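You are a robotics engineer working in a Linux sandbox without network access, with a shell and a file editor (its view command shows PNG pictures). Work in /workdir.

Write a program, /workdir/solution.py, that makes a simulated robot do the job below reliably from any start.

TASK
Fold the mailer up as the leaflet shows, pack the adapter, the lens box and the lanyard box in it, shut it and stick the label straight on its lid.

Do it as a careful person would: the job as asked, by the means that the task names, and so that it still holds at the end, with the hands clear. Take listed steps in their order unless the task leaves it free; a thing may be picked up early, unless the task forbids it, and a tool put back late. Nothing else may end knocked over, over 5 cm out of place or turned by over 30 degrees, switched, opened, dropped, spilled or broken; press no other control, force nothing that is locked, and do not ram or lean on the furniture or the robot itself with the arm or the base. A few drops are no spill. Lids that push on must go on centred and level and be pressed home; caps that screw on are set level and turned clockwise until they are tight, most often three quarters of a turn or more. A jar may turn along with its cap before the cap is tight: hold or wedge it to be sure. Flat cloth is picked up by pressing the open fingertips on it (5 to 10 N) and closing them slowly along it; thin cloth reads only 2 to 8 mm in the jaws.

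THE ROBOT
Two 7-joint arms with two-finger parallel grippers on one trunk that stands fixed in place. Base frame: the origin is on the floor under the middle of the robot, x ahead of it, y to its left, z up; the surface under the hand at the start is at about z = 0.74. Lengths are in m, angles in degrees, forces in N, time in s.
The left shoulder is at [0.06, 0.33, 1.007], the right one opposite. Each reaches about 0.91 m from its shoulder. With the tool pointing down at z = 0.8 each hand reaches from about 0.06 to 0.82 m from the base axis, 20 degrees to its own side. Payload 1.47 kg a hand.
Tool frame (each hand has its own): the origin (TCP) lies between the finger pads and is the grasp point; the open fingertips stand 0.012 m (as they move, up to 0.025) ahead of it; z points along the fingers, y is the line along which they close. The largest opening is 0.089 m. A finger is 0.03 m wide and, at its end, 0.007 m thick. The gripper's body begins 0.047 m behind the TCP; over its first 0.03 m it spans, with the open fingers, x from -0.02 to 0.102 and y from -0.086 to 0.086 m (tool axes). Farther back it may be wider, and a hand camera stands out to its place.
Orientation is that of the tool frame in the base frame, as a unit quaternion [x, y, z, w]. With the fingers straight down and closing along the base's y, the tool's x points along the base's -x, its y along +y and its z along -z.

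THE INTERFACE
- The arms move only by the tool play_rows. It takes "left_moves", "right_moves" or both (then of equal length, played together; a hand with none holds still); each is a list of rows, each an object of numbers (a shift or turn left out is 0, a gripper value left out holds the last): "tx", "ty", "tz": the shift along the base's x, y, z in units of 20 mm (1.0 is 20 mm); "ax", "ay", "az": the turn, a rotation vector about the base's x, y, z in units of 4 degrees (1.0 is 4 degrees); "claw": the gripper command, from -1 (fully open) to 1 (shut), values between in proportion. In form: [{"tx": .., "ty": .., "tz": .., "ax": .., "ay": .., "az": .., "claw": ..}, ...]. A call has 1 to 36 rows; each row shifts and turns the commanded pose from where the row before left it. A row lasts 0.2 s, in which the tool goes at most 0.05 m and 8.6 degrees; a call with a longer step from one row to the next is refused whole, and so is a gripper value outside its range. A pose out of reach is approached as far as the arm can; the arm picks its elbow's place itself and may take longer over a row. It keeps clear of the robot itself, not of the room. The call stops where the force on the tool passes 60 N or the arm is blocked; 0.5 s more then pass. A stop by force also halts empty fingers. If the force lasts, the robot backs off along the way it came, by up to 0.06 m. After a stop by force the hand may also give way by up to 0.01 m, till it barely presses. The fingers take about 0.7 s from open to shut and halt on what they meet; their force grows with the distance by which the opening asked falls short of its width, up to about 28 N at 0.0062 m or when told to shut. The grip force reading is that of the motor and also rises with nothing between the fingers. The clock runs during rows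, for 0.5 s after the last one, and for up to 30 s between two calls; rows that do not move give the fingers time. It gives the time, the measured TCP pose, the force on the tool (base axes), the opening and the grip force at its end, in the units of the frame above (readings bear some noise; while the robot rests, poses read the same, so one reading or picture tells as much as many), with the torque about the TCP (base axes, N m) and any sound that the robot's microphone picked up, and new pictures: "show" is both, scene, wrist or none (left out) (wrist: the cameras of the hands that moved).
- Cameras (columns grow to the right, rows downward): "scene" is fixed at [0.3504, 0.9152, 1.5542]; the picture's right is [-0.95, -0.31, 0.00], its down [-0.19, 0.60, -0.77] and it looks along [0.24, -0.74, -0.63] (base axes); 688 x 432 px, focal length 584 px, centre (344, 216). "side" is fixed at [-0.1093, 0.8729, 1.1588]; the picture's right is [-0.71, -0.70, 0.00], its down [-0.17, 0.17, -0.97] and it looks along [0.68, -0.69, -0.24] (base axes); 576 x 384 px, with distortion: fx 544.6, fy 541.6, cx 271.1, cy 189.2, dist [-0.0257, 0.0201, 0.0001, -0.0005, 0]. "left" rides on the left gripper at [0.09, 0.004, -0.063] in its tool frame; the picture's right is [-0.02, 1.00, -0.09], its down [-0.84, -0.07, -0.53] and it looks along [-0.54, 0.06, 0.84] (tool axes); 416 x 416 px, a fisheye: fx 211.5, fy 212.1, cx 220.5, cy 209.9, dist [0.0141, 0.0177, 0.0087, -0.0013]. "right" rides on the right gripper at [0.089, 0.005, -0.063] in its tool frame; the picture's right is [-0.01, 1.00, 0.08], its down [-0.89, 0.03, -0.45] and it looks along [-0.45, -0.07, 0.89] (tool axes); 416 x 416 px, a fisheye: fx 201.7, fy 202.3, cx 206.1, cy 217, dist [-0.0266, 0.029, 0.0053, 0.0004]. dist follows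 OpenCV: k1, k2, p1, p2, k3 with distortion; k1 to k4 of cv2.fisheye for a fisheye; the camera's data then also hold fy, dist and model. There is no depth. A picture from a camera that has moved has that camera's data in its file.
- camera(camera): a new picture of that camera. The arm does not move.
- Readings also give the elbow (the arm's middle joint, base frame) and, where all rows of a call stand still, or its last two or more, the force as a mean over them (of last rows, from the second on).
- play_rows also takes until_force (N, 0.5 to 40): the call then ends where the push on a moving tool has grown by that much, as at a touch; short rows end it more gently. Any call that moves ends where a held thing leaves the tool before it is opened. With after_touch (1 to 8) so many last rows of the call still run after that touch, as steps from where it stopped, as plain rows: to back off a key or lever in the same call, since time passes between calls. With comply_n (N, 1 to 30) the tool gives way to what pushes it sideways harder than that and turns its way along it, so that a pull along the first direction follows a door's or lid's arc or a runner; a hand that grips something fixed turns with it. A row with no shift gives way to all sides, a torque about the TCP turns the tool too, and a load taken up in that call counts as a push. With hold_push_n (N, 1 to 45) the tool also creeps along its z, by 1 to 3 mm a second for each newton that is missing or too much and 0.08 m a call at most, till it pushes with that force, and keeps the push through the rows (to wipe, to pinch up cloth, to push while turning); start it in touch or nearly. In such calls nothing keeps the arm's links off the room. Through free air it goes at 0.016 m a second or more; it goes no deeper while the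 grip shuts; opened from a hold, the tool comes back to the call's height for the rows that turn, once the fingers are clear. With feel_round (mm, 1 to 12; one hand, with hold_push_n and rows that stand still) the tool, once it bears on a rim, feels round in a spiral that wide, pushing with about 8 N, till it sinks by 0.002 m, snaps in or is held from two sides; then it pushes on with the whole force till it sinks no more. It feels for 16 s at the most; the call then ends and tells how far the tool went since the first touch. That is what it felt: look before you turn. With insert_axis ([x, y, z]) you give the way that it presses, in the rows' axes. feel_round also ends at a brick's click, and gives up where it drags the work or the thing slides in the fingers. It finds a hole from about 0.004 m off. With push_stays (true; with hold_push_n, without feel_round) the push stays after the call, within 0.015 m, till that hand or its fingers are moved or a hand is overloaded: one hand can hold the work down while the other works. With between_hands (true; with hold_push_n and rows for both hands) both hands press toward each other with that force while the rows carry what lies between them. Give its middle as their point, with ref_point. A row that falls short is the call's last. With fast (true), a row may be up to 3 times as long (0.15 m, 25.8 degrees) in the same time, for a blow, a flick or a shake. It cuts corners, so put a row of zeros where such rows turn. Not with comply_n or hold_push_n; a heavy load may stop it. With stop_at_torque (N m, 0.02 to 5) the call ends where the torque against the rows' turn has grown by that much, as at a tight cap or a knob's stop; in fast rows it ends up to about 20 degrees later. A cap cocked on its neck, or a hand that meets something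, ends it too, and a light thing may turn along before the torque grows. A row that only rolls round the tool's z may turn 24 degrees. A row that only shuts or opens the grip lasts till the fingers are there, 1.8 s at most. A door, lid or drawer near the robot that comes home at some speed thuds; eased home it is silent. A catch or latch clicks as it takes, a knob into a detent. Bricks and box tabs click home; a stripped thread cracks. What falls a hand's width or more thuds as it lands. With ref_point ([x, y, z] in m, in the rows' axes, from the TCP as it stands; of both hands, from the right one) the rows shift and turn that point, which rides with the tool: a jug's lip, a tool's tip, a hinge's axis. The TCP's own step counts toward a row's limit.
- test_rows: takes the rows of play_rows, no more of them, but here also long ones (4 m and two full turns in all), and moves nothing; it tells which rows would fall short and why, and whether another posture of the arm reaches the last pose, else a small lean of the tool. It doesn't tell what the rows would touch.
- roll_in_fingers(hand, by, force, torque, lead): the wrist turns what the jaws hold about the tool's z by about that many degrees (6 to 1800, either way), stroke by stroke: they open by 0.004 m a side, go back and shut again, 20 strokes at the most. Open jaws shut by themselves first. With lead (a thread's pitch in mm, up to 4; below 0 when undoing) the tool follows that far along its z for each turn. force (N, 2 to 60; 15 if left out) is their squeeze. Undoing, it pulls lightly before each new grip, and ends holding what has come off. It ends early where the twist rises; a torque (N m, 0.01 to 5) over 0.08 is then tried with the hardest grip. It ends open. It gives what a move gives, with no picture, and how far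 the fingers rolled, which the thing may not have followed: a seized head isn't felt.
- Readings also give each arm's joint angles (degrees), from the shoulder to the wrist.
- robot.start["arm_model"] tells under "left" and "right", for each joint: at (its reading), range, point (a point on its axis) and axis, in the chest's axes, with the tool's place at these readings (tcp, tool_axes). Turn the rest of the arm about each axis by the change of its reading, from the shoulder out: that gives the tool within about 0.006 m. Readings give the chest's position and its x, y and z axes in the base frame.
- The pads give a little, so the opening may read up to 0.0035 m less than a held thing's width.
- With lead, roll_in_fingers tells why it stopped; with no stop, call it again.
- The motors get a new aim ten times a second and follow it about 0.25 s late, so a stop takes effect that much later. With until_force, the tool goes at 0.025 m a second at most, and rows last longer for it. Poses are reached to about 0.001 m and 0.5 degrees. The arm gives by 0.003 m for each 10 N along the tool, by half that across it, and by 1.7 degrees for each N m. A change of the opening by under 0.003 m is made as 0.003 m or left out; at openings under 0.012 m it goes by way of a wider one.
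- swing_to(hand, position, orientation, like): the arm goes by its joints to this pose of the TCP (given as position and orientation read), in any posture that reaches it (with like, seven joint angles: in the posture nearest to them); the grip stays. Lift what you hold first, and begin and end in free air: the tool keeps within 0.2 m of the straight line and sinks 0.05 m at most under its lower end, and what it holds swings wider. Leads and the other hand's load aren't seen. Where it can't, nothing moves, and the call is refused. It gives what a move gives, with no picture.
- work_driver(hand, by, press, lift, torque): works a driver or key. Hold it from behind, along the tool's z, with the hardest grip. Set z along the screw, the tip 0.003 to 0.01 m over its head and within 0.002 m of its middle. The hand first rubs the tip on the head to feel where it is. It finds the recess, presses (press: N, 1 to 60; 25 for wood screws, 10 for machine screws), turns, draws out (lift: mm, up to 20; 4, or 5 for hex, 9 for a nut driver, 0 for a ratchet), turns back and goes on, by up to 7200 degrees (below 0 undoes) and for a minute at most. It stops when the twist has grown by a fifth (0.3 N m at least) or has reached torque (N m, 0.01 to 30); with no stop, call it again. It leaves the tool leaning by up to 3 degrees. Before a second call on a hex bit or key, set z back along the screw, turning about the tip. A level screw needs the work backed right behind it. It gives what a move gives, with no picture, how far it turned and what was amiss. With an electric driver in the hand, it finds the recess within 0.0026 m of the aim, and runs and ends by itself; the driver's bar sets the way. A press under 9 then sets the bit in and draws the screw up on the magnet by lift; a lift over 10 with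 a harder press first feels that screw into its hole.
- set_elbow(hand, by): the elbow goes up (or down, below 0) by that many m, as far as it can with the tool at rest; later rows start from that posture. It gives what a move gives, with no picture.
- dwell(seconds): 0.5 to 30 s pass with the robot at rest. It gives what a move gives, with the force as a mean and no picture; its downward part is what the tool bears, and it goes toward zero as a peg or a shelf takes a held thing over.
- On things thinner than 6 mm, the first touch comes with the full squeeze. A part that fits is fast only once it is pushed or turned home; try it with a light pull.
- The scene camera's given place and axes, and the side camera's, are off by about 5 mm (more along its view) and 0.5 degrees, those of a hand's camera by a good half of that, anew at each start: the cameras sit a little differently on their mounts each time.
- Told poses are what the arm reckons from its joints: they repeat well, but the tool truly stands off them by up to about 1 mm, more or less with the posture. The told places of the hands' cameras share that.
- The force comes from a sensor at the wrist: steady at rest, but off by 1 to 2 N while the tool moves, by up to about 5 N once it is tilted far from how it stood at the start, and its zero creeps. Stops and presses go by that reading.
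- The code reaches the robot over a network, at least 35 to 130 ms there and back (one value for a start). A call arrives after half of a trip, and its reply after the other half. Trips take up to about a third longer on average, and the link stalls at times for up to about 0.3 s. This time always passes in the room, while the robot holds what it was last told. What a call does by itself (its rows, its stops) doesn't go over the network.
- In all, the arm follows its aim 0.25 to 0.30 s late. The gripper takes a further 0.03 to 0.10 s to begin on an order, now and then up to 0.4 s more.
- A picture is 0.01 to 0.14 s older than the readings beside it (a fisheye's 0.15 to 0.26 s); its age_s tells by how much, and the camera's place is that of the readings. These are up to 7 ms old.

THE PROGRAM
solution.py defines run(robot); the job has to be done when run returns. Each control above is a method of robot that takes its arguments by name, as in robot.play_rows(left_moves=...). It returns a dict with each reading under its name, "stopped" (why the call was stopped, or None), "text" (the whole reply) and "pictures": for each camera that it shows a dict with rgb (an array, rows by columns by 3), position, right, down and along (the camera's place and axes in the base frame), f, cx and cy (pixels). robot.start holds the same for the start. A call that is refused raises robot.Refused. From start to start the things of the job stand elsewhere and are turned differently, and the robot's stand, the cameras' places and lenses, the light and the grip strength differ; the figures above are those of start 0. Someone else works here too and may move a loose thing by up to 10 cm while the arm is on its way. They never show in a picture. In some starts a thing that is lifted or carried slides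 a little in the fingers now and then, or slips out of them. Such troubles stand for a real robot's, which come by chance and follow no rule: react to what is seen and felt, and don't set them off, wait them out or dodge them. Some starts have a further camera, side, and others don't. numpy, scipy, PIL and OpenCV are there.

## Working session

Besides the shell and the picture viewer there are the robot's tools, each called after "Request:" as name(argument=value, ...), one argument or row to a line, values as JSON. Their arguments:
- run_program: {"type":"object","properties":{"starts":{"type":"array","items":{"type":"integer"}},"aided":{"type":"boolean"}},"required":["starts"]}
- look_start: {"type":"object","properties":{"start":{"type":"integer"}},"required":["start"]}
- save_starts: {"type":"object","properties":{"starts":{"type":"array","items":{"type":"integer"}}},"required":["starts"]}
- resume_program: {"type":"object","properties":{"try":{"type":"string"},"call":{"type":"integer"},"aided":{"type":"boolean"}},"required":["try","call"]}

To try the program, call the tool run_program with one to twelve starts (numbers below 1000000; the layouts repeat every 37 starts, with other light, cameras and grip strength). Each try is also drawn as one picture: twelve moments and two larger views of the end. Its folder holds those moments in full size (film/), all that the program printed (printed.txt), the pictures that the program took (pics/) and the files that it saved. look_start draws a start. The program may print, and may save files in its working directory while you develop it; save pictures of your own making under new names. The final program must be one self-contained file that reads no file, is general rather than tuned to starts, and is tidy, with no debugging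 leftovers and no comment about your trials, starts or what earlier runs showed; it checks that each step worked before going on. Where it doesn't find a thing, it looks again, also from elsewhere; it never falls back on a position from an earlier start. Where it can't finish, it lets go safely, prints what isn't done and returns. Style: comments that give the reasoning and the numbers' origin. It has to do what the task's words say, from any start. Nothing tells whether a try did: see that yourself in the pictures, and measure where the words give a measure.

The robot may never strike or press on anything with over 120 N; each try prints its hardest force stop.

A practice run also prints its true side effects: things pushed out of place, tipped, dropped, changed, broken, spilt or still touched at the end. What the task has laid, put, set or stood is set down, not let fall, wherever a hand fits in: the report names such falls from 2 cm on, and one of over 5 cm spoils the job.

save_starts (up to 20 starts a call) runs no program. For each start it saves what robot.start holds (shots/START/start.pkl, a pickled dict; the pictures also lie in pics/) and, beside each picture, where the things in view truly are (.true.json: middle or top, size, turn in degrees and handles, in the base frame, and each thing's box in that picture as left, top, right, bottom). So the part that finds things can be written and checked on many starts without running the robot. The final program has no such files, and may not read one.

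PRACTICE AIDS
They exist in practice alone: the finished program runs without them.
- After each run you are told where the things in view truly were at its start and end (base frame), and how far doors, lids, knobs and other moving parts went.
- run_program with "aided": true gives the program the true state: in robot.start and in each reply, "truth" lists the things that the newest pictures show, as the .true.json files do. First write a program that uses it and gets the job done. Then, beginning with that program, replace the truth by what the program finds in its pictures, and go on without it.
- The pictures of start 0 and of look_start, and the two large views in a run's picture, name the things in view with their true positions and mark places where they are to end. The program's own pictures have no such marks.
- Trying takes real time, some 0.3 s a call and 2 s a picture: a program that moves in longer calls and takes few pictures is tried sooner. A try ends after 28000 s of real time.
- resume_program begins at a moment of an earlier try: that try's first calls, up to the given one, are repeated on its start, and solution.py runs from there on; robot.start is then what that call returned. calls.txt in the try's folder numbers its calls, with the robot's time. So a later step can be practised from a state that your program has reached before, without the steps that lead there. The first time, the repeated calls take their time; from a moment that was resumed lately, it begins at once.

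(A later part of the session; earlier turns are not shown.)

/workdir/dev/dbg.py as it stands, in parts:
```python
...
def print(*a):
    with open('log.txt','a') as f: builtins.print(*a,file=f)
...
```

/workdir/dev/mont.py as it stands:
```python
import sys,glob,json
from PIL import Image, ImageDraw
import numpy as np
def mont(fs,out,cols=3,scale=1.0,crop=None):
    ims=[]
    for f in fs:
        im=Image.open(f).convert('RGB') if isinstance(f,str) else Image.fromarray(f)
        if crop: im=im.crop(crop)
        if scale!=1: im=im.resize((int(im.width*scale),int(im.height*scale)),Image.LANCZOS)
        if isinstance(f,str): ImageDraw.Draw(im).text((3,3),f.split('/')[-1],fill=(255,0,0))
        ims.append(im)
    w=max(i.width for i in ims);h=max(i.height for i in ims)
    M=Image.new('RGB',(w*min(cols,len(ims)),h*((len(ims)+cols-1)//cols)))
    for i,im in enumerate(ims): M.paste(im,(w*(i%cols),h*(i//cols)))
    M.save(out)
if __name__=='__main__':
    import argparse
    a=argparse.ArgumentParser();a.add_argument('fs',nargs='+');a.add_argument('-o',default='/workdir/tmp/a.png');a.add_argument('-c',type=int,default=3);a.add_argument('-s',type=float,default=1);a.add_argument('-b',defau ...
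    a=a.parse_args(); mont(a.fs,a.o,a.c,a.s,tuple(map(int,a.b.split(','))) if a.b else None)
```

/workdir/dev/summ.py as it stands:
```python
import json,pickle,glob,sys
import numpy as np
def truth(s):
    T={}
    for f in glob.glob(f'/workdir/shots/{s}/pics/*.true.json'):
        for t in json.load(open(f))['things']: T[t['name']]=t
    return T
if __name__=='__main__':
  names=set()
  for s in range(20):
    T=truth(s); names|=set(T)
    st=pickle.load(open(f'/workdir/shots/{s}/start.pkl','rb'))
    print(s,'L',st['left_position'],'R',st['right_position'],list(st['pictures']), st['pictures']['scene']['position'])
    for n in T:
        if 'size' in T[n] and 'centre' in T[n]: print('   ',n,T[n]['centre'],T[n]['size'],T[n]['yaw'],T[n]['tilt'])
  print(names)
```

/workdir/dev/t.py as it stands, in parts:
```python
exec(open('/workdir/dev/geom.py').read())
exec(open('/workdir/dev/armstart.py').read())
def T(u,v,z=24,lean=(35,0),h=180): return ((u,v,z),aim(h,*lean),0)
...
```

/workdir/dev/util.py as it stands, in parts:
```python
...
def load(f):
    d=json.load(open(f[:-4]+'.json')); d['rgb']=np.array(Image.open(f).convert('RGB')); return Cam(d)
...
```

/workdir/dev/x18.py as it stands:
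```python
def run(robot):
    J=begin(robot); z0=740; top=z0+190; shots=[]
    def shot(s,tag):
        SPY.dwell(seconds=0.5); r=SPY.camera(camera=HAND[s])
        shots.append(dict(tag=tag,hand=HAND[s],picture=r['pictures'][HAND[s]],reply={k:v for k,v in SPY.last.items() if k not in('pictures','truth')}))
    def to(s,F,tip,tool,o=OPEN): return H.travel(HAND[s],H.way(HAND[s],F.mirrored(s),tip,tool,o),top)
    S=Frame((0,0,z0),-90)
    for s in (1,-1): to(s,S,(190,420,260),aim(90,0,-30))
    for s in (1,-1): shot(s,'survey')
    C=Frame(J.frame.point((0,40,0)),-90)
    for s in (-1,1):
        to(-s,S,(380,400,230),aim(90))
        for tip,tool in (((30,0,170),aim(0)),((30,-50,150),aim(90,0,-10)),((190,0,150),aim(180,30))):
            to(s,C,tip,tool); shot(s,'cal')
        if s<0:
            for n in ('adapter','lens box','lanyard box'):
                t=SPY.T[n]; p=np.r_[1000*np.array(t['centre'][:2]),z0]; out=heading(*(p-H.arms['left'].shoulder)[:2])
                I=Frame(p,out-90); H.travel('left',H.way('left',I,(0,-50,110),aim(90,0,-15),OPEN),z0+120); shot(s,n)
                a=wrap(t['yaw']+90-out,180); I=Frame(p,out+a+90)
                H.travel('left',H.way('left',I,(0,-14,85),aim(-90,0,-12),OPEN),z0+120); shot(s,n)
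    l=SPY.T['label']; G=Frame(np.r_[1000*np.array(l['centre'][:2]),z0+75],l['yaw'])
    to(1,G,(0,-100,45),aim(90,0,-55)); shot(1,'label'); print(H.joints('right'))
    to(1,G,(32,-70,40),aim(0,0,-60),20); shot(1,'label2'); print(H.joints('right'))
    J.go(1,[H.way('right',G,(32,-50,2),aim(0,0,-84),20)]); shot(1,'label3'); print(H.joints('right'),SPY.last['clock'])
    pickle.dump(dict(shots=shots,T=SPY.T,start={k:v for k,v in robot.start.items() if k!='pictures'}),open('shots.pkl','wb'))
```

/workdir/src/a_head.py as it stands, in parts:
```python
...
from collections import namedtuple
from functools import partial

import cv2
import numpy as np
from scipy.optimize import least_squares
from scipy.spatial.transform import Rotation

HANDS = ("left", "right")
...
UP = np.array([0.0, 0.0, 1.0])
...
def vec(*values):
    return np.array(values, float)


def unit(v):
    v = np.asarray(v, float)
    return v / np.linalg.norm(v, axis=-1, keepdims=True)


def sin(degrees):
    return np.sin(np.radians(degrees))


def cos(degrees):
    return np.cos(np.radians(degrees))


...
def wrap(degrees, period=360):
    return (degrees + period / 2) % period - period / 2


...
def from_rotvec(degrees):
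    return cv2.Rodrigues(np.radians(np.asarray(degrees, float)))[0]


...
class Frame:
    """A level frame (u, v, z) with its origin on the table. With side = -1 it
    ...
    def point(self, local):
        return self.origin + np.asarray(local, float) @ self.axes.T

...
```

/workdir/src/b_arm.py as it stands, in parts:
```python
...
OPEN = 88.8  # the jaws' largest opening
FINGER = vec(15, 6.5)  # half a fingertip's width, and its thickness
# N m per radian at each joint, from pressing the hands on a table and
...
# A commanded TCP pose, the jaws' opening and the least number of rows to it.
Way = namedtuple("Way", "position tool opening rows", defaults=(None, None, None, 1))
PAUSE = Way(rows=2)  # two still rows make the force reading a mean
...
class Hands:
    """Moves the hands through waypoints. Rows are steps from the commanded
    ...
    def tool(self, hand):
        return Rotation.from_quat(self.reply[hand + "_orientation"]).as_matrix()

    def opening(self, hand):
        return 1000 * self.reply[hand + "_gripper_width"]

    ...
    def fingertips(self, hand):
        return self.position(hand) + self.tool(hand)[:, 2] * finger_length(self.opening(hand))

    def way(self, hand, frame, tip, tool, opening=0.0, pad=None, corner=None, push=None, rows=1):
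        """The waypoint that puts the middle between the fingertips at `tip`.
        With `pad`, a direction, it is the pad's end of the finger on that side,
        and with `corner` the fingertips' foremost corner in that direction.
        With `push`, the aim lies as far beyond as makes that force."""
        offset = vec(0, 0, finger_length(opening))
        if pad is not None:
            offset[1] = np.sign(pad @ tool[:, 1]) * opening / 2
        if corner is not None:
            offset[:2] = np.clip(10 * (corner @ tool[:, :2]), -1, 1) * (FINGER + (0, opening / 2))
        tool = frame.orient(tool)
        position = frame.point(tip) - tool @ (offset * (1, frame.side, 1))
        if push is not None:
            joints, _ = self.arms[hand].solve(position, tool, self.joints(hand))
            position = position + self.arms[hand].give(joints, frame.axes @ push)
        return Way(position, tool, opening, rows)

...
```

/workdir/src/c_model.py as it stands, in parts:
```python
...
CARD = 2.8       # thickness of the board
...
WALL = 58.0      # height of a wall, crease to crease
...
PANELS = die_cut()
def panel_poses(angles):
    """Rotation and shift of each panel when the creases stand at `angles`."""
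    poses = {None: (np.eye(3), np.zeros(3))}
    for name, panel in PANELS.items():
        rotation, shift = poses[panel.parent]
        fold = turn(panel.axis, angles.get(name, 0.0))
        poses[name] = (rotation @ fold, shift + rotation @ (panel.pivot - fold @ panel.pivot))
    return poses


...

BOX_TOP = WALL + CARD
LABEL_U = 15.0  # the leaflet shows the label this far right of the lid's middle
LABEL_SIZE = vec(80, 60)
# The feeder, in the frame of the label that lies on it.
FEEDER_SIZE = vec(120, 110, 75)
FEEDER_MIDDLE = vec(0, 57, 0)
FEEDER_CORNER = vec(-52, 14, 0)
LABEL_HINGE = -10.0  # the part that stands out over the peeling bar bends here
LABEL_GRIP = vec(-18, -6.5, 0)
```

View /workdir/tmp/a.png

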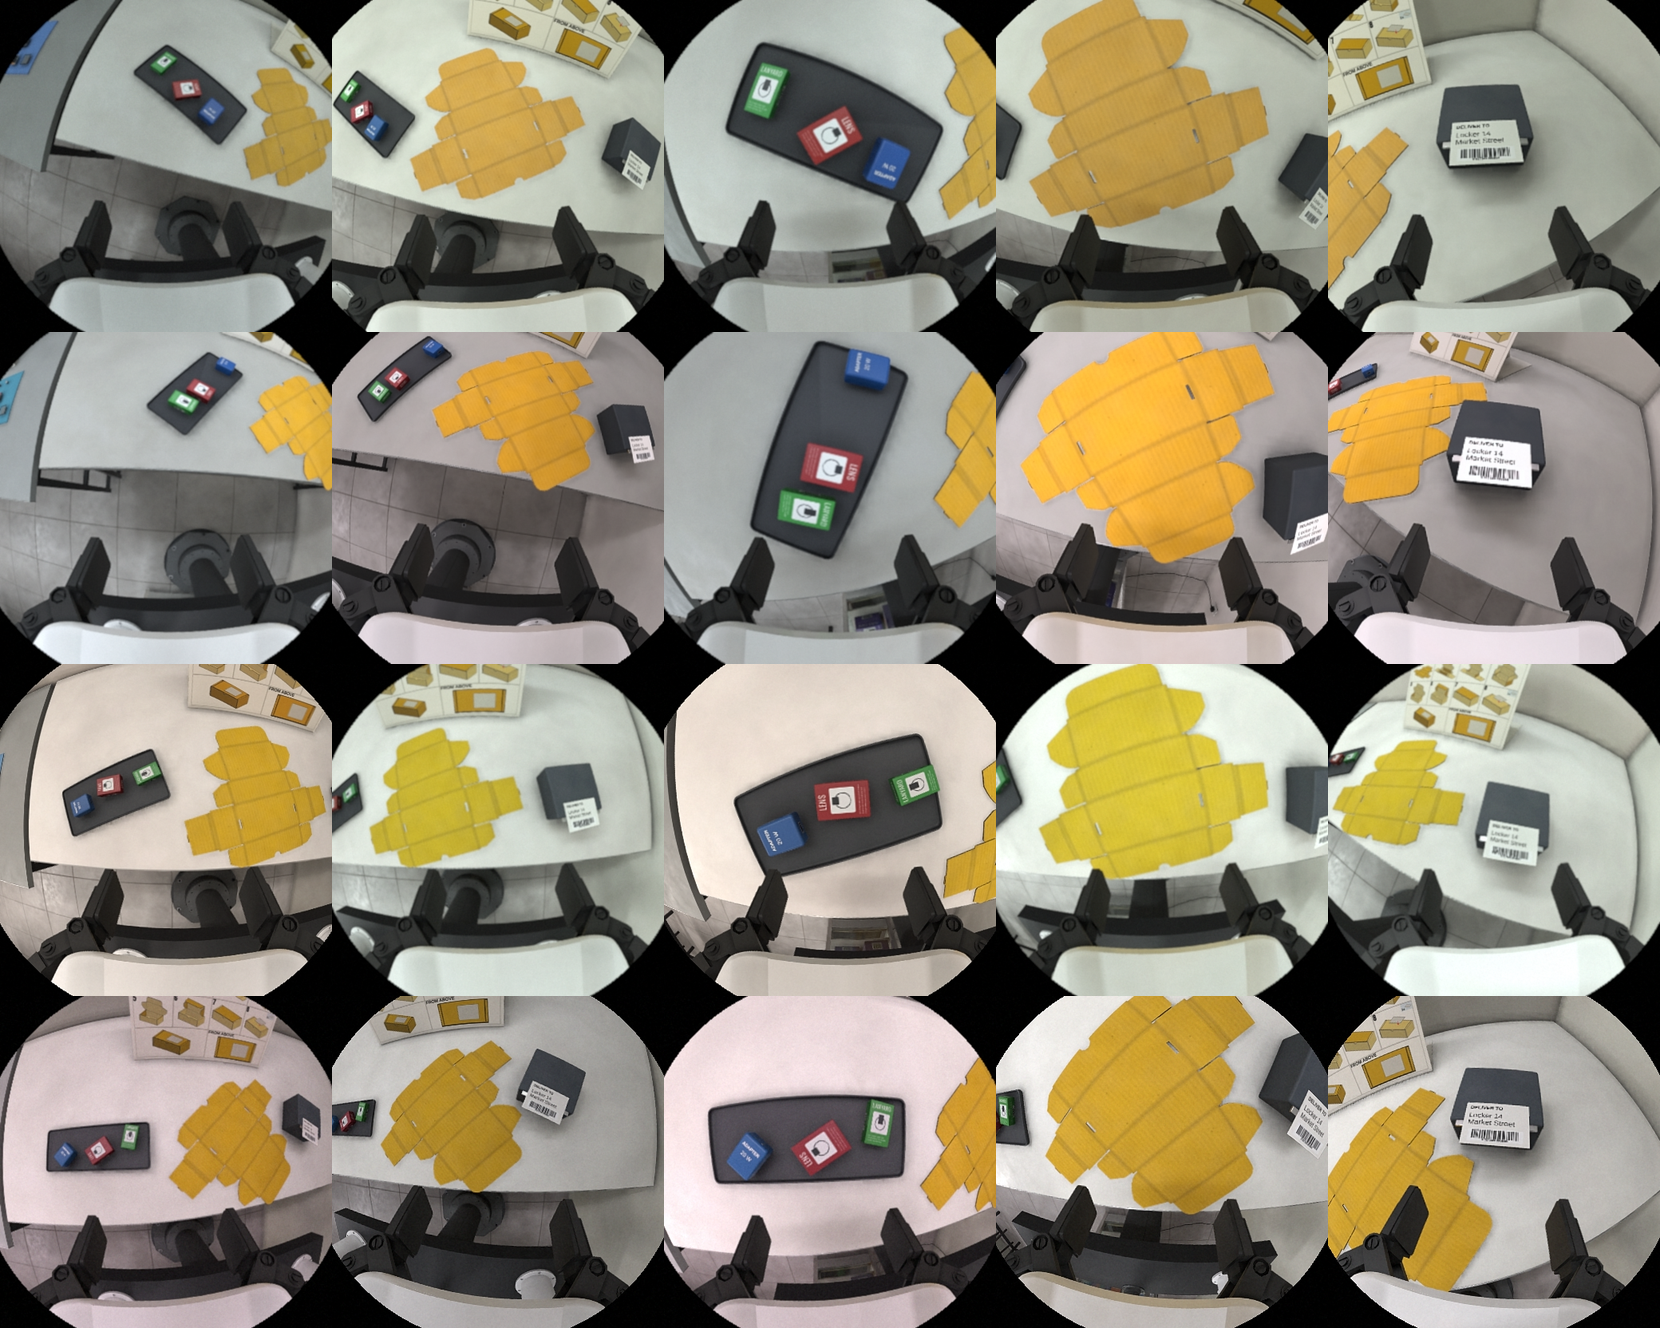

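```bash
cd /workdir
ls runs/027*/pics | head -50 | tr '\n' ' '; ls -d runs/02[1-9]* runs/03[0-3]* runs/05[6-9]* runs/06[0-2]*| tr '\n' ' '; grep -h "label" runs/06[0-2]*/log.txt | cut -c1-200 | head -20
python -c "
import sys,pickle,glob; sys.path.insert(0,'/workdir/dev')
from mont import mont
import numpy as np
from PIL import Image
S=pickle.load(open(f'runs/063_start35/shots.pkl','rb'))['shots']
ims=[S[3]['picture']['rgb'][100:290,20:230]]
for f in (sorted(glob.glob('runs/027*/pics/*right.png'))[1],sorted(glob.glob('runs/026*/pics/*left.png'))[0],sorted(glob.glob('runs/033*/pics/*left.png'))[-1]):
    ims.append(np.array(Image.open(f).convert('RGB'))[40:230,100:310])
mont(ims,'/workdir/tmp/a.png',2,3)
"
```

```text
076_left.json 076_left.png 080_left.json 080_left.png 082_left.json 082_left.png 084_left.json 084_left.png 086_left.json 086_left.png 089_left.json 089_left.png 091_left.json 091_left.png 093_left.json 093_left.png 096_left.json 096_left.png 102_right.json 102_right.png 105_right.json 105_right.png 108_right.json 108_right.png 112_right.json 112_right.png 114_right.json 114_right.png 117_right.json 117_right.png 119_right.json 119_right.png 121_right.json 121_right.png 125_right.json 125_right.png 127_right.json 127_right.png 129_right.json 129_right.png 131_right.json 131_right.png 134_right.json 134_right.png 136_right.json 136_right.png 138_right.json 138_right.png 140_right.json 140_right.png runs/021_start0 runs/022_start0 runs/023_start0 runs/024_start0 runs/025_start0 runs/026_start0 runs/027_start0 runs/028_start0 runs/029_start0 runs/030_start0 runs/031_start0 runs/032_start0 runs/033_start0 runs/056_start0 runs/057_start0 runs/057_start37 runs/057_start74 runs/058_start0 runs/058_start37 runs/059_start0 runs/059_start37 runs/059_start74 runs/060_start0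 runs/061_start0 runs/062_start0 a [-1.3 -0.2  0. ] [('label', [0.473, -0.046, 0.799], 3, True), ('mailer', [0.472, -0.03, 0.741], 0, True), ('mailer lid', [0.472, -0.03, 0.797], None, True)]
under [-1.  -0.4 -0.1] [('label', [0.473, -0.046, 0.799], 3, True), ('mailer', [0.472, -0.03, 0.741], 0, True), ('mailer lid', [0.472, -0.03, 0.797], None, True)]
20 [-1.1 -0.2 -0.2] [('label', [0.49, -0.047, 0.799], 3, True), ('mailer', [0.488, -0.031, 0.741], 0, True), ('mailer lid', [0.489, -0.031, 0.797], None, True)]
40 [-1.2 -0.2  0. ] [('label', [0.504, -0.048, 0.799], 3, True), ('mailer', [0.503, -0.033, 0.741], 0, True), ('mailer lid', [0.503, -0.033, 0.797], None, True)]
50 [-1.   0.  -0.1] [('label', [0.51, -0.049, 0.799], 3, True), ('mailer', [0.509, -0.033, 0.741], 0, True), ('mailer lid', [0.509, -0.033, 0.797], None, True)]
60 [-1.  -0.2  0.1] [('label', [0.51, -0.049, 0.799], 3, True), ('mailer', [0.509, -0.033, 0.741], 0, True), ('mailer lid', [0.509, -0.033, 0.797], None, True)]
on [-0.3  0.7  4.8] [-9.6 15.1 61.2] [('label', [0.51, -0.049, 0.799], -93.0, True), ('mailer lid', [0.509, -0.034, 0.797], None, True)]
10 [1.1 0.5 4.3] [-9.7 11.  61.1] [('label', [0.507, -0.05, 0.799], -93.0, True), ('mailer lid', [0.506, -0.034, 0.797], None, True)]
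5 [0.8 0.3 4.3] [-9.3  5.6 61.4] [('label', [0.502, -0.05, 0.799], -92.0, True), ('mailer lid', [0.501, -0.034, 0.797], None, True)]
0 [0.6 0.5 4.6] [-9.4  0.9 61.1] [('label', [0.498, -0.05, 0.799], -92.0, True), ('mailer lid', [0.497, -0.034, 0.797], None, True)]
-8 [1.  0.3 3.9] [-10.1  -8.   60.8] [('label', [0.49, -0.05, 0.799], -92.0, True), ('mailer lid', [0.489, -0.035, 0.797], None, True)]
on [-0.1  0.5  4.6] [-9.1 15.7 61.2] [('label', [0.51, -0.049, 0.799], -93.0, True), ('mailer lid', [0.51, -0.034, 0.797], None, True)]
10 [0.8 0.7 5.1] [-9.4 11.9 61. ] [('label', [0.507, -0.049, 0.799], -93.0, True), ('mailer lid', [0.506, -0.034, 0.797], None, True)]
5 [1.3 0.5 4.1] [-9.3  6.7 61. ] [('label', [0.502, -0.05, 0.799], -92.0, True), ('mailer lid', [0.501, -0.034, 0.797], None, True)]
0 [5.2 0.4 3.3] [-10.1   3.4  61.4] [('label', [0.499, -0.049, 0.799], -92.0, True), ('mailer lid', [0.498, -0.034, 0.797], None, True)]
-8 [10.8 -0.4  3.2] [-12.   -2.3  61.4] [('label', [0.495, -0.048, 0.799], -91.0, True), ('mailer lid', [0.494, -0.033, 0.797], None, True)]
```

View /workdir/tmp/a.png

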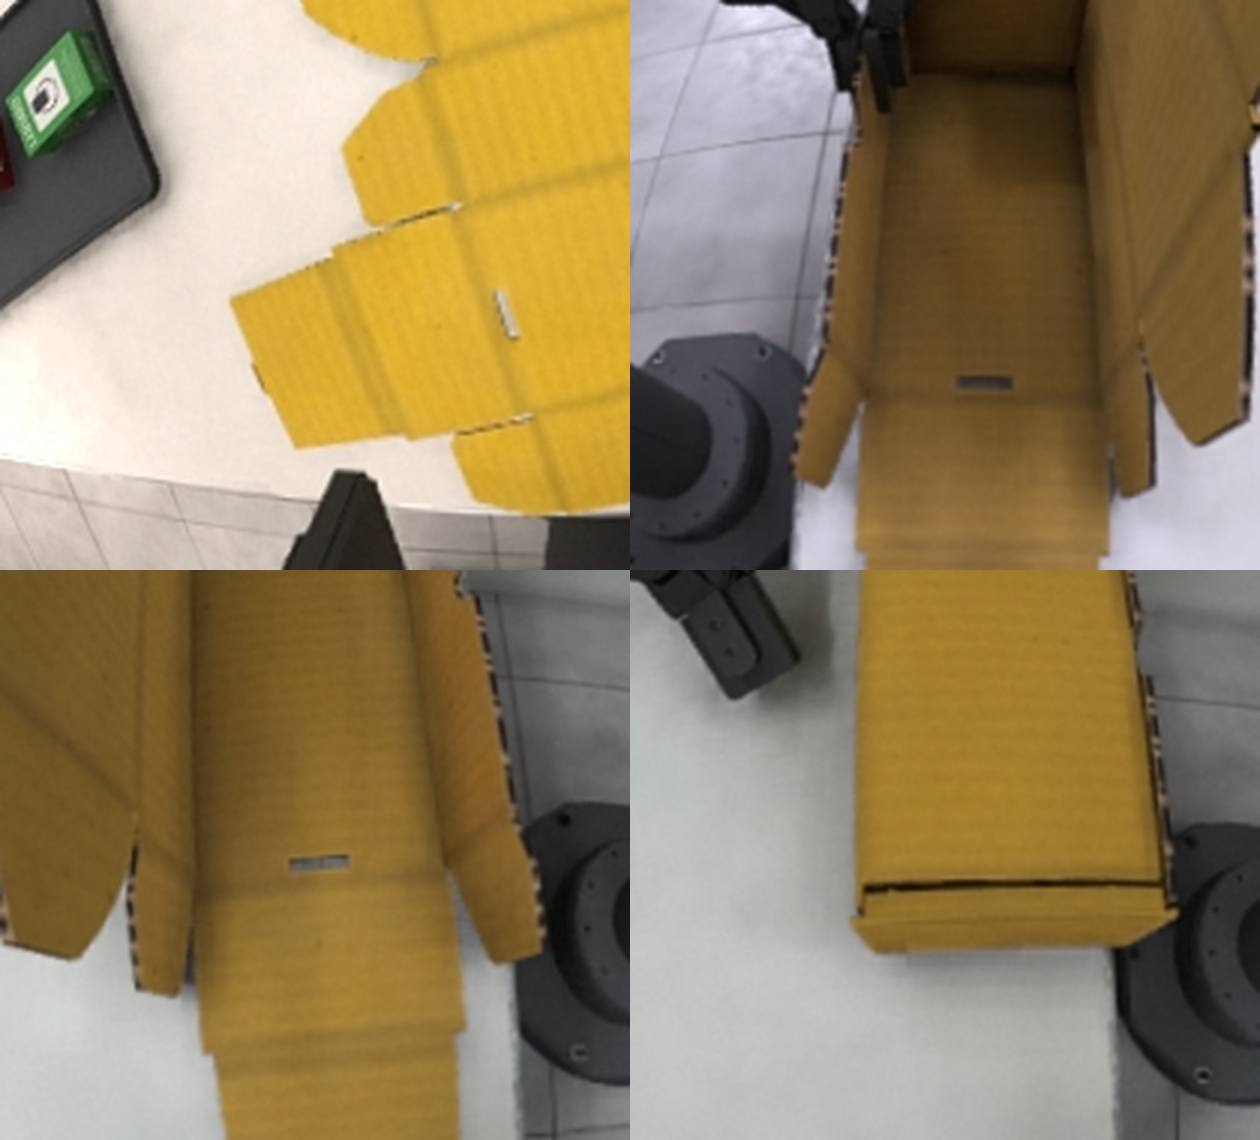

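```bash
cd /workdir && python - <<'E'
import sys; sys.path.insert(0,'dev')
from summ import truth
import numpy as np
for s in list(range(0,37,3))+[1000,1001,500000]:
    T=truth(s); f=T.get('label feeder'); l=T.get('label')
    if f and l:
        a=np.radians(l['yaw']); d=1000*(np.array(f['centre'][:2])-l['centre'][:2])
        print(s,f['size'],l['size'],f['yaw']-l['yaw'],np.round([d@[np.cos(a),np.sin(a)],d@[-np.sin(a),np.cos(a)]],1),end=' | ')
E
cat > src/d_vision.py <<'E'


# ---------------------------------------------------------------- seeing

# Middle and half width, in degrees, of each thing's hue once the table is grey.
HUES = {"card": (43, 23), "adapter": (220, 28), "lens box": (355, 20), "lanyard box": (130, 40)}
GOOD_MATCH = 0.6  # right fits have some 0.9 of their outline on an edge, wrong ones under 0.5

# The fitted values by name, and the share of the outline that lies on an edge.
Fit = namedtuple("Fit", "values match")


def square(size):
    return np.ones((size, size), np.uint8)


def sample(picture, pixels):
    """The picture's values at an array of (column, row); 0 outside it."""
    return ndimage.map_coordinates(picture, [pixels[..., 1], pixels[..., 0]], np.float32, order=1)


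class View:
    """One picture of a hand's fisheye camera. `mount` is the shift and turn by
    which the camera sits off its told place; `balls` cover the robot's arms."""

    def __init__(self, picture, hand, mount, balls):
        self.hand, self.mount = hand, mount
        self.told = 1000 * np.array(picture["position"])
        self.told_axes = Rotation.from_matrix(
            np.column_stack([picture[key] for key in ("right", "down", "along")])).as_matrix()
        self.focal, self.centre = vec(picture["f"], picture["fy"]), vec(picture["cx"], picture["cy"])
        self.lens = np.r_[picture["dist"][::-1], 1.0]
        rgb = np.float32(picture["rgb"])
        rays = self.rays(np.dstack(np.indices(rgb.shape[:2])[::-1]))
        # The lens draws a circle; all that is black and joins a corner is outside it.
        lit = cv2.blur(rgb.max(axis=2), (7, 7)) > 25
        circle = cv2.fillConvexPoly(np.zeros(lit.shape, np.uint8), cv2.convexHull(cv2.findNonZero(np.uint8(lit))), 1)
        self.known = cv2.erode(circle, square(9))
        for middle, radius in balls:
            toward = middle - self.eye
            self.known[rays @ toward > np.sqrt(max(toward @ toward - radius**2, 0))] = 0
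        # The brighter half of the pale pixels is table, which gives the camera's cast.
        pale = rgb[(self.known > 0) & (rgb.min(axis=2) > 0.68 * rgb.max(axis=2))]
        pale = np.vstack([pale, [170, 170, 170]])
        grey = np.median(pale[pale.sum(axis=1) >= np.percentile(pale.sum(axis=1), 60)], axis=0)
        self.colours = np.float32(rgb / np.maximum(grey, 1))
        self._masks = {}

    @property
    def eye(self):
        return self.told + self.told_axes @ self.mount[:3]

    @property
    def axes(self):
        return self.told_axes @ from_rotvec(self.mount[3:])

    def _bent(self, angle):
        return angle * np.polyval(self.lens, np.minimum(angle, 1.2) ** 2)

    def project(self, points):
        local = (points - self.eye) @ self.axes
        across = np.hypot(local[..., :1], local[..., 1:2]) + 1e-9
        return self.centre + self.focal * local[..., :2] / across * self._bent(np.arctan2(across, local[..., 2:]))

    def rays(self, pixels):
        flat = (pixels - self.centre) / self.focal
        radius, angles = np.linalg.norm(flat, axis=-1, keepdims=True) + 1e-9, np.linspace(0, 2, 200)
        angle = np.interp(radius, self._bent(angles), angles)
        return np.concatenate([flat / radius * np.sin(angle), np.cos(angle)], axis=-1) @ self.axes.T

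    def on_level(self, pixel, z):
        ray = self.rays(pixel)
        return self.eye + ray * (z - self.eye[2]) / min(ray[2], -0.05)

    def mask(self, tint):
        """1 where the picture has a thing's hue, or is "dark", and 0 elsewhere.
        Pixels on the border get their share, which places edges within them."""
        if tint not in self._masks:
            smooth = cv2.GaussianBlur(self.colours, (0, 0), 0.7)
            hue, saturation, value = cv2.split(cv2.cvtColor(smooth, cv2.COLOR_RGB2HSV))
            if tint == "dark":
                level = -smooth.mean(axis=2)
                hard = level > -0.6
            else:
                level = saturation * value
                hard = (np.abs(wrap(hue - HUES[tint][0])) < HUES[tint][1]) & (saturation > 0.4) & (level > 0.07)
            hard = cv2.morphologyEx(np.uint8(hard), cv2.MORPH_OPEN, square(2), anchor=(0, 0))
            low, high = cv2.erode(level, square(5)), cv2.dilate(level, square(5))
            border = cv2.morphologyEx(hard, cv2.MORPH_GRADIENT, square(3))
            self._masks[tint] = np.float32(np.where(border, (level - low) / (high - low + 1e-6), hard))
        return self._masks[tint]

    def patches(self, tint, z):
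        """Where the largest patches of a tint lie, if at this height."""
        hard = cv2.morphologyEx(np.uint8(self.mask(tint) > 0.5) * self.known, cv2.MORPH_CLOSE, square(5))
        _, _, stats, middles = cv2.connectedComponentsWithStats(hard)
        areas = stats[1:, cv2.CC_STAT_AREA]
        return [self.on_level(middles[1 + index], z) for index in np.argsort(-areas)[:8] if areas[index] > 40]

    def draw(self, outlines):
        """The outlines' pixels, and their silhouette. Each outline comes with
        1 if it has the tint and with 0 if it hides what has."""
        pixels = self.project(np.vstack([outline for outline, _ in outlines]))
        parts = np.split(pixels, np.cumsum([len(outline) for outline, _ in outlines])[:-1])
        picture = np.zeros_like(self.known)
        for part, (_, filled) in zip(parts, outlines):
            cv2.fillPoly(picture, [np.int32(16 * part)], filled, shift=4)
        return parts, picture

    def edges(self, tint, outlines, reach):
        """For the outlines' points on the silhouette: their numbers, outward
        normals, pixels, and the distances to the nearest edge (or infinity)."""
        parts, picture = self.draw(outlines)
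        pixels = np.vstack(parts)
        along = np.vstack([np.roll(part, 1, axis=0) - np.roll(part, -1, axis=0) for part in parts])
        normals = unit(along[:, ::-1] * (1, -1) + 1e-9)
        outward = sample(picture, pixels - 2.5 * normals) - sample(picture, pixels + 2.5 * normals)
        numbers = np.flatnonzero((np.abs(outward) > 0.9) & (sample(self.known, pixels) > 0.9))
        pixels, normals = pixels[numbers], normals[numbers] * np.sign(outward[numbers, None])
        steps = np.arange(-reach, reach + 0.1, 0.5)
        lines = pixels[:, None] + steps[:, None] * normals[:, None]
        profiles = sample(self.mask(tint), lines) - 0.5
        inside, outside = profiles[:, :-1], profiles[:, 1:]
        crossed = (inside > 0) & (outside <= 0) & (sample(self.known, lines[:, 1:]) > 0.9)
        gaps = np.where(crossed, steps[:-1] + 0.5 * inside / np.maximum(inside - outside, 1e-6), np.inf)
        return numbers, normals, pixels, gaps[np.arange(len(gaps)), np.abs(gaps).argmin(axis=1)]


def cover(views, tint, shape, values):
    """Pixels of the tint within the shape's silhouette, less the other ones."""
    total = 0.0
    for view in views:
        inside = view.draw(shape(values, view))[1] & view.known
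        total += (2 * cv2.mean(view.mask(tint), inside)[0] - 1) * cv2.countNonZero(inside)
    return total


def fit_area(views, tint, shape, values, spreads):
    """Changes one value at a time, in ever finer steps, while the cover grows."""
    best = cover(views, tint, shape, values)
    for scale in (1, 0.5, 0.25):
        for _ in range(8):
            before = best
            for (name, spread), sign in product(spreads.items(), (1, -1)):
                trial = {**values, name: values[name] + sign * scale * spread}
                score = cover(views, tint, shape, trial)
                if score > best + 0.002 * abs(best):
                    values, best = trial, score
            if best == before:
                break
    return values


def fit_edges(views, tint, shape, values, spreads, expected):
    """Gauss-Newton steps that lay the silhouette on the pictures' edges. What
    the pictures don't tell stays as expected."""
    names, scales = list(spreads), vec(*spreads.values())

    def pixels_at(trial, view):
        return view.project(np.vstack([outline for outline, _ in shape(trial, view)]))

    for reach in (8, 6, 4, 3, 2, 2):
        rows = [np.eye(len(names))]
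        targets = [vec(*(expected[name] - values[name] for name in names)) / scales]
        for view in views:
            numbers, normals, pixels, gaps = view.edges(tint, shape(values, view), reach)
            gaps = np.clip(gaps, -reach, reach)
            weights = 1 - (gaps / reach) ** 2
            moved = [pixels_at({**values, name: values[name] + spreads[name] / 100}, view)[numbers] - pixels
                     for name in names]
            rows.append(100 * (weights * np.sum(np.array(moved) * normals, axis=2)).T)
            targets.append(weights * gaps)
        step = scales * np.linalg.lstsq(np.vstack(rows), np.concatenate(targets), rcond=None)[0]
        values = {**values, **{name: values[name] + change for name, change in zip(names, step)}}
    gaps = np.concatenate([view.edges(tint, shape(values, view), 2)[3] for view in views])
    return Fit(values, np.sum(np.abs(gaps) < 1.5) / max(len(gaps), 15))


def fit(views, tint, shape, values, spreads):
    """Fits the values that have a spread, from about the right ones."""
    return fit_edges(views, tint, shape, fit_area(views, tint, shape, values, spreads), spreads, values)


def search(views, tint, shape, values, spreads, height):
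    """Fits a shape to each patch of its tint within the arms' reach, from the
    turns that cover it best, until one matches."""
    best = Fit(values, 0.0)
    placing = {name: spreads[name] for name in ("x", "y", "yaw")}
    for view in views:
        for x, y, _ in view.patches(tint, values["z"] + height):
            if x < 300 or np.hypot(x, y) > 1100:
                continue
            starts = sorted(({**values, "x": x, "y": y, "yaw": yaw} for yaw in range(-180, 180, 15)),
                            key=partial(cover, [view], tint, shape))
            start = max((fit_area(views, tint, shape, each, placing) for each in starts[-4:]),
                        key=partial(cover, views, tint, shape))
            best = max(best, fit_edges(views, tint, shape, start, spreads, start), key=lambda each: each.match)
            if best.match > GOOD_MATCH:
                return best
    return best


# Shapes give, for a set of values and a view, the outlines that `draw` takes.

def dotted(corners, gap=5.0):
    """Points along a closed outline."""
    corners = np.array(corners, float)
    return np.vstack([np.linspace(first, second, int(np.linalg.norm(second - first) / gap) + 1, endpoint=False)
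                      for first, second in zip(corners, np.roll(corners, -1, axis=0))])


RIMS = {name: dotted(panel.outline) for name, panel in PANELS.items()}
SQUARE = dotted([(-0.5, -0.5, 0), (0.5, -0.5, 0), (0.5, 0.5, 0), (-0.5, 0.5, 0)], 0.07)
CUBE = [np.roll(SQUARE + (0, 0, z), axis, axis=1) + (0, 0, 0.5) for axis in range(3) for z in (-0.5, 0.5)]


def frame_of(values):
    return Frame((values["x"], values["y"], values["z"]), values["yaw"])


def values_of(frame):
    return dict(zip(("x", "y", "z", "yaw"), (*frame.origin, frame.yaw)))


def mailer_shape(values, view):
    """The cut edges are dark, so only the face toward the camera counts."""
    frame, outlines = frame_of(values), []
    eye = frame.local(view.eye)
    for name, (rotation, shift) in panel_poses(values).items():
        rim, normal = RIMS[name] @ rotation.T + shift, rotation[:, 2]
        outlines.append((frame.point(rim + normal * np.tanh((eye - rim[0]) @ normal / 10) * CARD / 2), 1))
    return outlines


def block_shape(values, view):
    frame, size = frame_of(values), vec(values["width"], values["length"], values["height"])
    return [(frame.point(face * size), 1) for face in CUBE]


def feeder_shape(values, view):
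    """The dark feeder with the white label on it, in the label's frame."""
    frame = frame_of(values)
    return ([(frame.point(face * FEEDER_SIZE + FEEDER_MIDDLE), 1) for face in CUBE]
            + [(frame.point(SQUARE * LABEL_SIZE + LABEL_HEIGHT * UP), 0)])
E
python - <<'E'
import re
p='/workdir/src/a_head.py'; s=open(p).read()
s=s.replace("from functools import partial\n","from functools import partial\nfrom itertools import product\n").replace("from scipy.optimize import least_squares\n","from scipy import ndimage, sparse\nfrom scipy.sparse.csgraph import dijkstra\n")
open(p,'w').write(s)
p='/workdir/src/c_model.py'; s=open(p).read()
s=s.replace('''    poses = {None: (np.eye(3), np.zeros(3))}
    for name, panel in PANELS.items():
        rotation, shift = poses[panel.parent]''','''    poses = {}
    for name, panel in PANELS.items():
        rotation, shift = poses[panel.parent] if panel.parent else (np.eye(3), np.zeros(3))''')
s=s[:s.index('\n\n\n\nBOX_TOP')]+'''

BOX_TOP = WALL + CARD
LABEL_U = 15.0  # the leaflet shows the label this far right of the lid's middle
LABEL_SIZE = vec(80, 60, 0)
LABEL_HEIGHT = 75.5
# The feeder, in the frame of the label that lies on it, with v toward the feeder.
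FEEDER_SIZE = vec(120, 110, 75)
FEEDER_MIDDLE = vec(0, 57, 0)
# Usual width, length and height; the true ones are fitted.
SIZES = {"adapter": (40, 52, 27), "lens box": (40, 58, 22.5), "lanyard box": (35.5, 61.5, 18), "tray": (126, 290, 10)}
TRAY_FLOOR = 4.0
'''
open(p,'w').write(s)
p='/workdir/src/b_arm.py'; s=open(p).read()
s=s.replace('''    def way(self, hand, frame''','''    def balls(self, looking):
        """Middles and radii of balls that cover what a hand's camera sees of the arms."""
        balls = []
        for hand in HANDS:
            tip, (_, across, along) = self.fingertips(hand), self.tool(hand).T
            for (back, out, radius), sign in product(((8, 3, 21), (24, 6, 21), (42, 8, 23), (66, 14, 28)), (-1, 1)):
                balls.append((tip - back * along + sign * (self.opening(hand) / 2 + out) * across, radius))
            balls += [(tip - 112 * along + out * across, 50) for out in (-45, -15, 15, 45)]
            if hand != looking:
                wrist, elbow = tip - WRIST * along, 1000 * np.array(self.reply[hand + "_elbow"])
                balls += [(tip - 100 * along + out * self.tool(hand)[:, 0], 28) for out in (60, 95)]
                balls += [(place, 60) for place in np.linspace(tip - 150 * along, wrist, 4)]
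                balls += [(place, 70) for place in np.linspace(wrist, elbow, 7)]
        return balls

    def way(self, hand, frame''')
s=s.replace("FINGER = vec","WRIST = 300.0  # from the fingertips back to the wrist\nFINGER = vec")
open(p,'w').write(s)
E
cat > dev/off.py <<'E'
"offline helpers"
import sys,glob,pickle,json,time; sys.path.insert(0,'/workdir/dev')
for f in sorted(glob.glob('/workdir/src/*.py')): exec(compile(open(f).read(),f,'exec'))
exec(open('/workdir/dev/armstart.py').read())
from mont import mont
from summ import truth
np.set_printoptions(precision=1,suppress=True,linewidth=200)
def fake_hands(reply):
    H=Hands.__new__(Hands); H.reply=reply; return H
def mkview(s,mount=None):
    return View(s['picture'],s['hand'],np.zeros(6) if mount is None else mount,fake_hands(s['reply']).balls(s['hand']))
def overlay(view,tint,shape=None,values=None,sc=2):
    im=np.uint8(np.clip(view.colours*190,0,255)); im[view.known==0]//=2
    im=cv2.resize(im,None,fx=sc,fy=sc,interpolation=cv2.INTER_CUBIC)
    m=np.uint8(cv2.resize(view.mask(tint),None,fx=sc,fy=sc)>0.5); im[cv2.morphologyEx(m,cv2.MORPH_GRADIENT,square(2))>0]=(0,255,255)
    if shape:
        n,no,px,g=view.edges(tint,shape(values,view),2)
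        for p,gg in zip(px,g): cv2.circle(im,tuple(np.int32((p+0.5)*sc)),1,(0,0,255) if abs(gg)<1.5 else (255,0,0),-1)
    return im
def tv(t,z): return dict(x=1000*t['centre'][0],y=1000*t['centre'][1],z=z,yaw=t['yaw'])
def err(f,t,period=360): return np.array([f.values[k]-t[k] if k!='yaw' else wrap(f.values[k]-t[k],period) for k in t]),round(float(f.match),2)
E
cat > dev/v1.py <<'E'
from off import *
ims=[]
for st in (8,14,31,35,44):
    d=pickle.load(open(f'/workdir/runs/063_start{st}/shots.pkl','rb')); S=d['shots']; T=d['T']; z0=1000*T['mailer']['foot_top_z'][0]
    t0=time.time(); V=[mkview(s) for s in S]; t1=time.time()
    f=search(V[:2],'card',mailer_shape,dict(z=740),dict(x=20,y=20,yaw=8,z=8),2); t2=time.time()
    print(st,'blank',*err(f,tv(T['mailer'],z0)),f'view {(t1-t0)/len(S):.2f}s search {t2-t1:.1f}s')
    cal=V[:2]+[v for v,s in zip(V,S) if s['tag']=='cal']
    def shape(values,view):
        view.mount=vec(*(values[view.hand,i] for i in range(6))); return mailer_shape(values,view)
    sp=dict(x=20,y=20,yaw=8,z=8); val=dict(f.values)
    for h in HANDS:
        for i in range(6): sp[h,i]=2 if i<3 else .3; val[h,i]=0
    g=fit_edges(cal,'card',shape,val,sp,val); M={h:vec(*(g.values[h,i] for i in range(6))) for h in HANDS}
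    print('  cal',*err(g,tv(T['mailer'],z0)),M['left'],M['right'],f'{time.time()-t2:.1f}s',T['mailer']['foot_top_z'],T['mailer']['centre'][2],T['label']['foot_top_z'])
    for v in V: v.mount=M[v.hand]
    z=g.values['z']
    print('  single',*[err(fit([v],'card',mailer_shape,g.values,dict(x=10,y=10,yaw=4)),{k:g.values[k] for k in('x','y','yaw')})[0] for v in cal])
    t2=time.time(); f=search(V[:2],'dark',feeder_shape,dict(z=z),dict(x=15,y=15,yaw=10),50); print('  feeder',*err(f,tv(T['label'],z)),f'{time.time()-t2:.1f}s',end=' ')
    f2=fit([V[14]],'dark',feeder_shape,f.values,dict(x=8,y=8,yaw=4)); print(*err(f2,tv(T['label'],z)))
    ims+=[overlay(V[0],'dark',feeder_shape,f.values),overlay(V[14],'dark',feeder_shape,f2.values)]
    for k,n in enumerate(('adapter','lens box','lanyard box')):
        tt={**tv(T[n],z+4),**dict(zip(('width','length','height'),1000*np.array(T[n]['size'])))}
        val={'z':z+4,**dict(zip(('width','length','height'),SIZES[n]))}; sp=dict(x=8,y=8,yaw=10,width=2,length=3,height=1.2)
        t2=time.time()
        print('  ',n,*err(search([V[1]],n,block_shape,val,sp,15),tt,180),*err(f:=search(V[5+2*k:7+2*k],n,block_shape,val,sp,15),tt,180),f'{time.time()-t2:.1f}s')
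        if st==31: ims.append(overlay(V[6+2*k],n,block_shape,f.values))
    if st==31: ims.append(overlay(V[2],'card',mailer_shape,g.values)); mont([i[:640] for i in ims[-6:]],'/workdir/tmp/a.png',3,0.75)
E
cd dev && python v1.py
```

```text
15 [0.12, 0.118, 0.075] [0.08, 0.06, 0.0] 0.0 [-0.8 52.4] | 24 [0.12, 0.118, 0.075] [0.08, 0.06, 0.0] 0.0 [ 0.2 52.9] | 8 blank [ 3.  -0.6 -5.7  0. ] 0.91 view 0.06s search 0.3s
  cal [-0.3 -0.3 -0.4 -0.1] 0.98 [ 0.8  1.8 -0.7 -0.3  0.3  0.3] [-0.7  0.7 -4.3 -0.2  0.1  0.2] 0.4s [0.748, 0.751] 0.75 [0.824, 0.824]
  single [-0.   0.2  0. ] [ 0.1 -0.9  0. ] [ 0.1 -0.3  0. ] [ 0.2 -0.1  0. ] [0.1 0.  0. ] [-0. -0. -0.] [-0.2  0.   0. ] [-0.1  0.4 -0. ]
  feeder [-2.7 -1.9  0.   0.6] 0.88 0.2s [-0.4 -0.7  0.   0.2] 0.7
   adapter [ 1.  -0.6  0.  -0.7  1.5 -5.   0.9] 0.92 [ 0.2  0.1  0.   0.  -0.2 -0.9 -2.1] 0.68 0.2s
   lens box [ -5.4  -1.7   0.  -32.   -9.4  -3.1   0.3] 0.33 [ 0.6  0.4  0.  -0.6 -0.2 -1.   2.9] 0.83 0.1s
   lanyard box [ 3.   0.3  0.  -1.2 -2.1 -3.1 -1.8] 0.69 [-0.6  1.   0.  -0.8  0.7 -0.4  0.1] 0.82 0.1s
14 blank [ 2.1  1.3 -1.6  0.7] 0.89 view 0.06s search 1.0s
  cal [-0.4  0.2 -0.8  0.5] 0.96 [ 0.9 -2.7  2.3 -0.4 -0.1  0.2] [-1.1  1.8 -3.4 -0.2  0.3  0.1] 0.5s [0.741, 0.744] 0.742 [0.816, 0.816]
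  single [0.2 0.4 0. ] [ 0.2  0.1 -0. ] [-0.1  0.2 -0. ] [-0.2  0.  -0. ] [-0.2  0.2  0. ] [ 0.1 -0.  -0. ] [ 0.1 -0.2  0. ] [ 0.1 -0.3  0. ]
  feeder [-2.2  1.6  0.   1.6] 0.71 0.3s [-0.8 -0.2  0.  -0.6] 0.5
   adapter [-0.3  2.1  0.   5.1 -3.6  1.1 -1.8] 0.87 [-0.9  0.6  0.   0.6 -0.2 -1.   1.4] 0.83 0.1s
   lens box [ 2.2 -0.3  0.   1.2 -5.6  0.4 -1.4] 0.9 [-0.9  0.5  0.   0.   0.4 -0.4  1.1] 0.89 0.1s
   lanyard box [-11.    8.5   0.  -31.7  -3.3  -8.   -1.7] 0.47 [-1.3  0.   0.  -0.2 -0.3 -0.9  2.8] 0.89 0.1s
31 blank [  53.8   37.4   -0.4 -112.2] 0.15 view 0.06s search 3.5s
  cal [  51.3   36.6    0.  -111.8] 0.13 [-0.2  0.7 -0.3  0.1  0.2  0. ] [ 0.3  0.9  1.6 -0.2 -0.  -0.2] 0.4s [0.745, 0.748] 0.746 [0.82, 0.821]
  single [0.4 0.2 0.5] [-1.6 -1.9 -0.1] [-1.5 -1.5 -0.3] [ 5.  -1.6 -2.1] [0.3 0.1 0.2] [ 3.1 -1.1 -1.3] [ 3.  -1.5 -0.1] [-1.2 -0.   0. ]
  feeder [-0.  -1.1  0.  -0.2] 0.79 0.1s [ 1.4 -1.1  0.   0.2] 0.69
   adapter [-1.8 -0.3  0.   1.2 -1.4 -6.9 -0.7] 0.95 [-1.8 -0.6  0.   0.4 -1.7 -2.9 -1.2] 0.88 0.1s
   lens box [-1.1  2.6  0.  -0.7 -2.7 -6.5 -0.1] 0.89 [-1.6 -0.2  0.  -0.1 -0.2 -0.8  1.2] 0.9 0.1s
   lanyard box [-0.2  1.9  0.  -0.6 -5.8 -1.6 -1.7] 0.59 [-2.7  0.7  0.   0.6 -0.9 -1.6  0.7] 0.73 0.1s
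35 blank [1.9 0.1 0.4 0. ] 0.9 view 0.06s search 0.3s
  cal [-0.5 -0.6  0.6  0.1] 0.98 [-2.4  0.5 -1.5 -0.4  0.2 -0.5] [-0.5  3.2 -1.4 -0.1  0.2  0.1] 0.5s [0.738, 0.741] 0.739 [0.813, 0.814]
  single [0.  0.3 0. ] [0.2 0.  0.1] [-0.  -0.1 -0. ] [-0.1  0.3 -0. ] [-0.2 -0.1 -0. ] [ 0.1 -0.2 -0. ] [ 0. -0. -0.] [ 0.2 -0.2  0. ]
  feeder [-1.  -1.5  0.   0. ] 0.89 0.1s [-0.1 -1.7  0.   0.8] 0.85
   adapter [-0.6  1.2  0.   0.4 -6.3 -4.8 -1.2] 0.91 [-0.6 -0.5  0.   0.1 -1.3 -1.7 -3.5] 0.89 0.1s
   lens box [-3.5 -1.3  0.  63.9 -2.  -3.7 -0.3] 0.33 [-0.3 -0.1  0.   0.  -0.7 -0.1 -1. ] 0.92 0.1s
   lanyard box [ 3.2  1.4  0.  -0.4  1.4 -2.2 -0.1] 0.36 [-0.3 -0.7  0.  -0.5 -0.9 -0.3  0.8] 0.66 0.1s
44 blank [ 3.4  6.7  8.1 -0.6] 0.63 view 0.06s search 2.1s
  cal [ 0.2  0.1  1.2 -0.3] 0.99 [ 1.5  1.5 -1.4  0.1  0.3 -0.1] [ 2.3  1.8 10.9 -0.1  0.2 -0.3] 0.4s [0.734, 0.737] 0.736 [0.81, 0.81]
  single [0.1 0.3 0. ] [ 0.2 -0.1  0. ] [-0.1  0.2 -0. ] [-0.  -0.1 -0. ] [0.  0.1 0. ] [-0.2 -0.   0. ] [ 0.  -0.1 -0. ] [ 0.  -0.2  0.1]
  feeder [-0.1  0.2  0.   0.2] 0.86 0.1s [-0.2 -0.   0.  -0.4] 0.71
   adapter [-1.3  2.6  0.   1.9 -3.7 -4.6 -0.7] 0.96 [-0.7  0.6  0.  -0.5 -1.  -2.2 -0.4] 0.91 0.1s
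   lens box [-7.5 -8.9  0.  39.  -7.   2.4 -1. ] 0.27 [-0.9  0.3  0.  -0.   0.4 -1.  -0.5] 0.93 0.1sTraceback (most recent call last):
  File "/workdir/dev/v1.py", line 26, in <module>
    print('  ',n,*err(search([V[1]],n,block_shape,val,sp,15),tt,180),*err(f:=search(V[5+2*k:7+2*k],n,block_shape,val,sp,15),tt,180),f'{time.time()-t2:.1f}s')
                  ~~~^^^^^^^^^^^^^^^^^^^^^^^^^^^^^^^^^^^^^^^^^^^^^^^
  File "/workdir/dev/off.py", line 21, in err
    def err(f,t,period=360): return np.array([f.values[k]-t[k] if k!='yaw' else wrap(f.values[k]-t[k],period) for k in t]),round(float(f.match),2)
                                              ~~~~~~~~^^^
KeyError: 'x'
```

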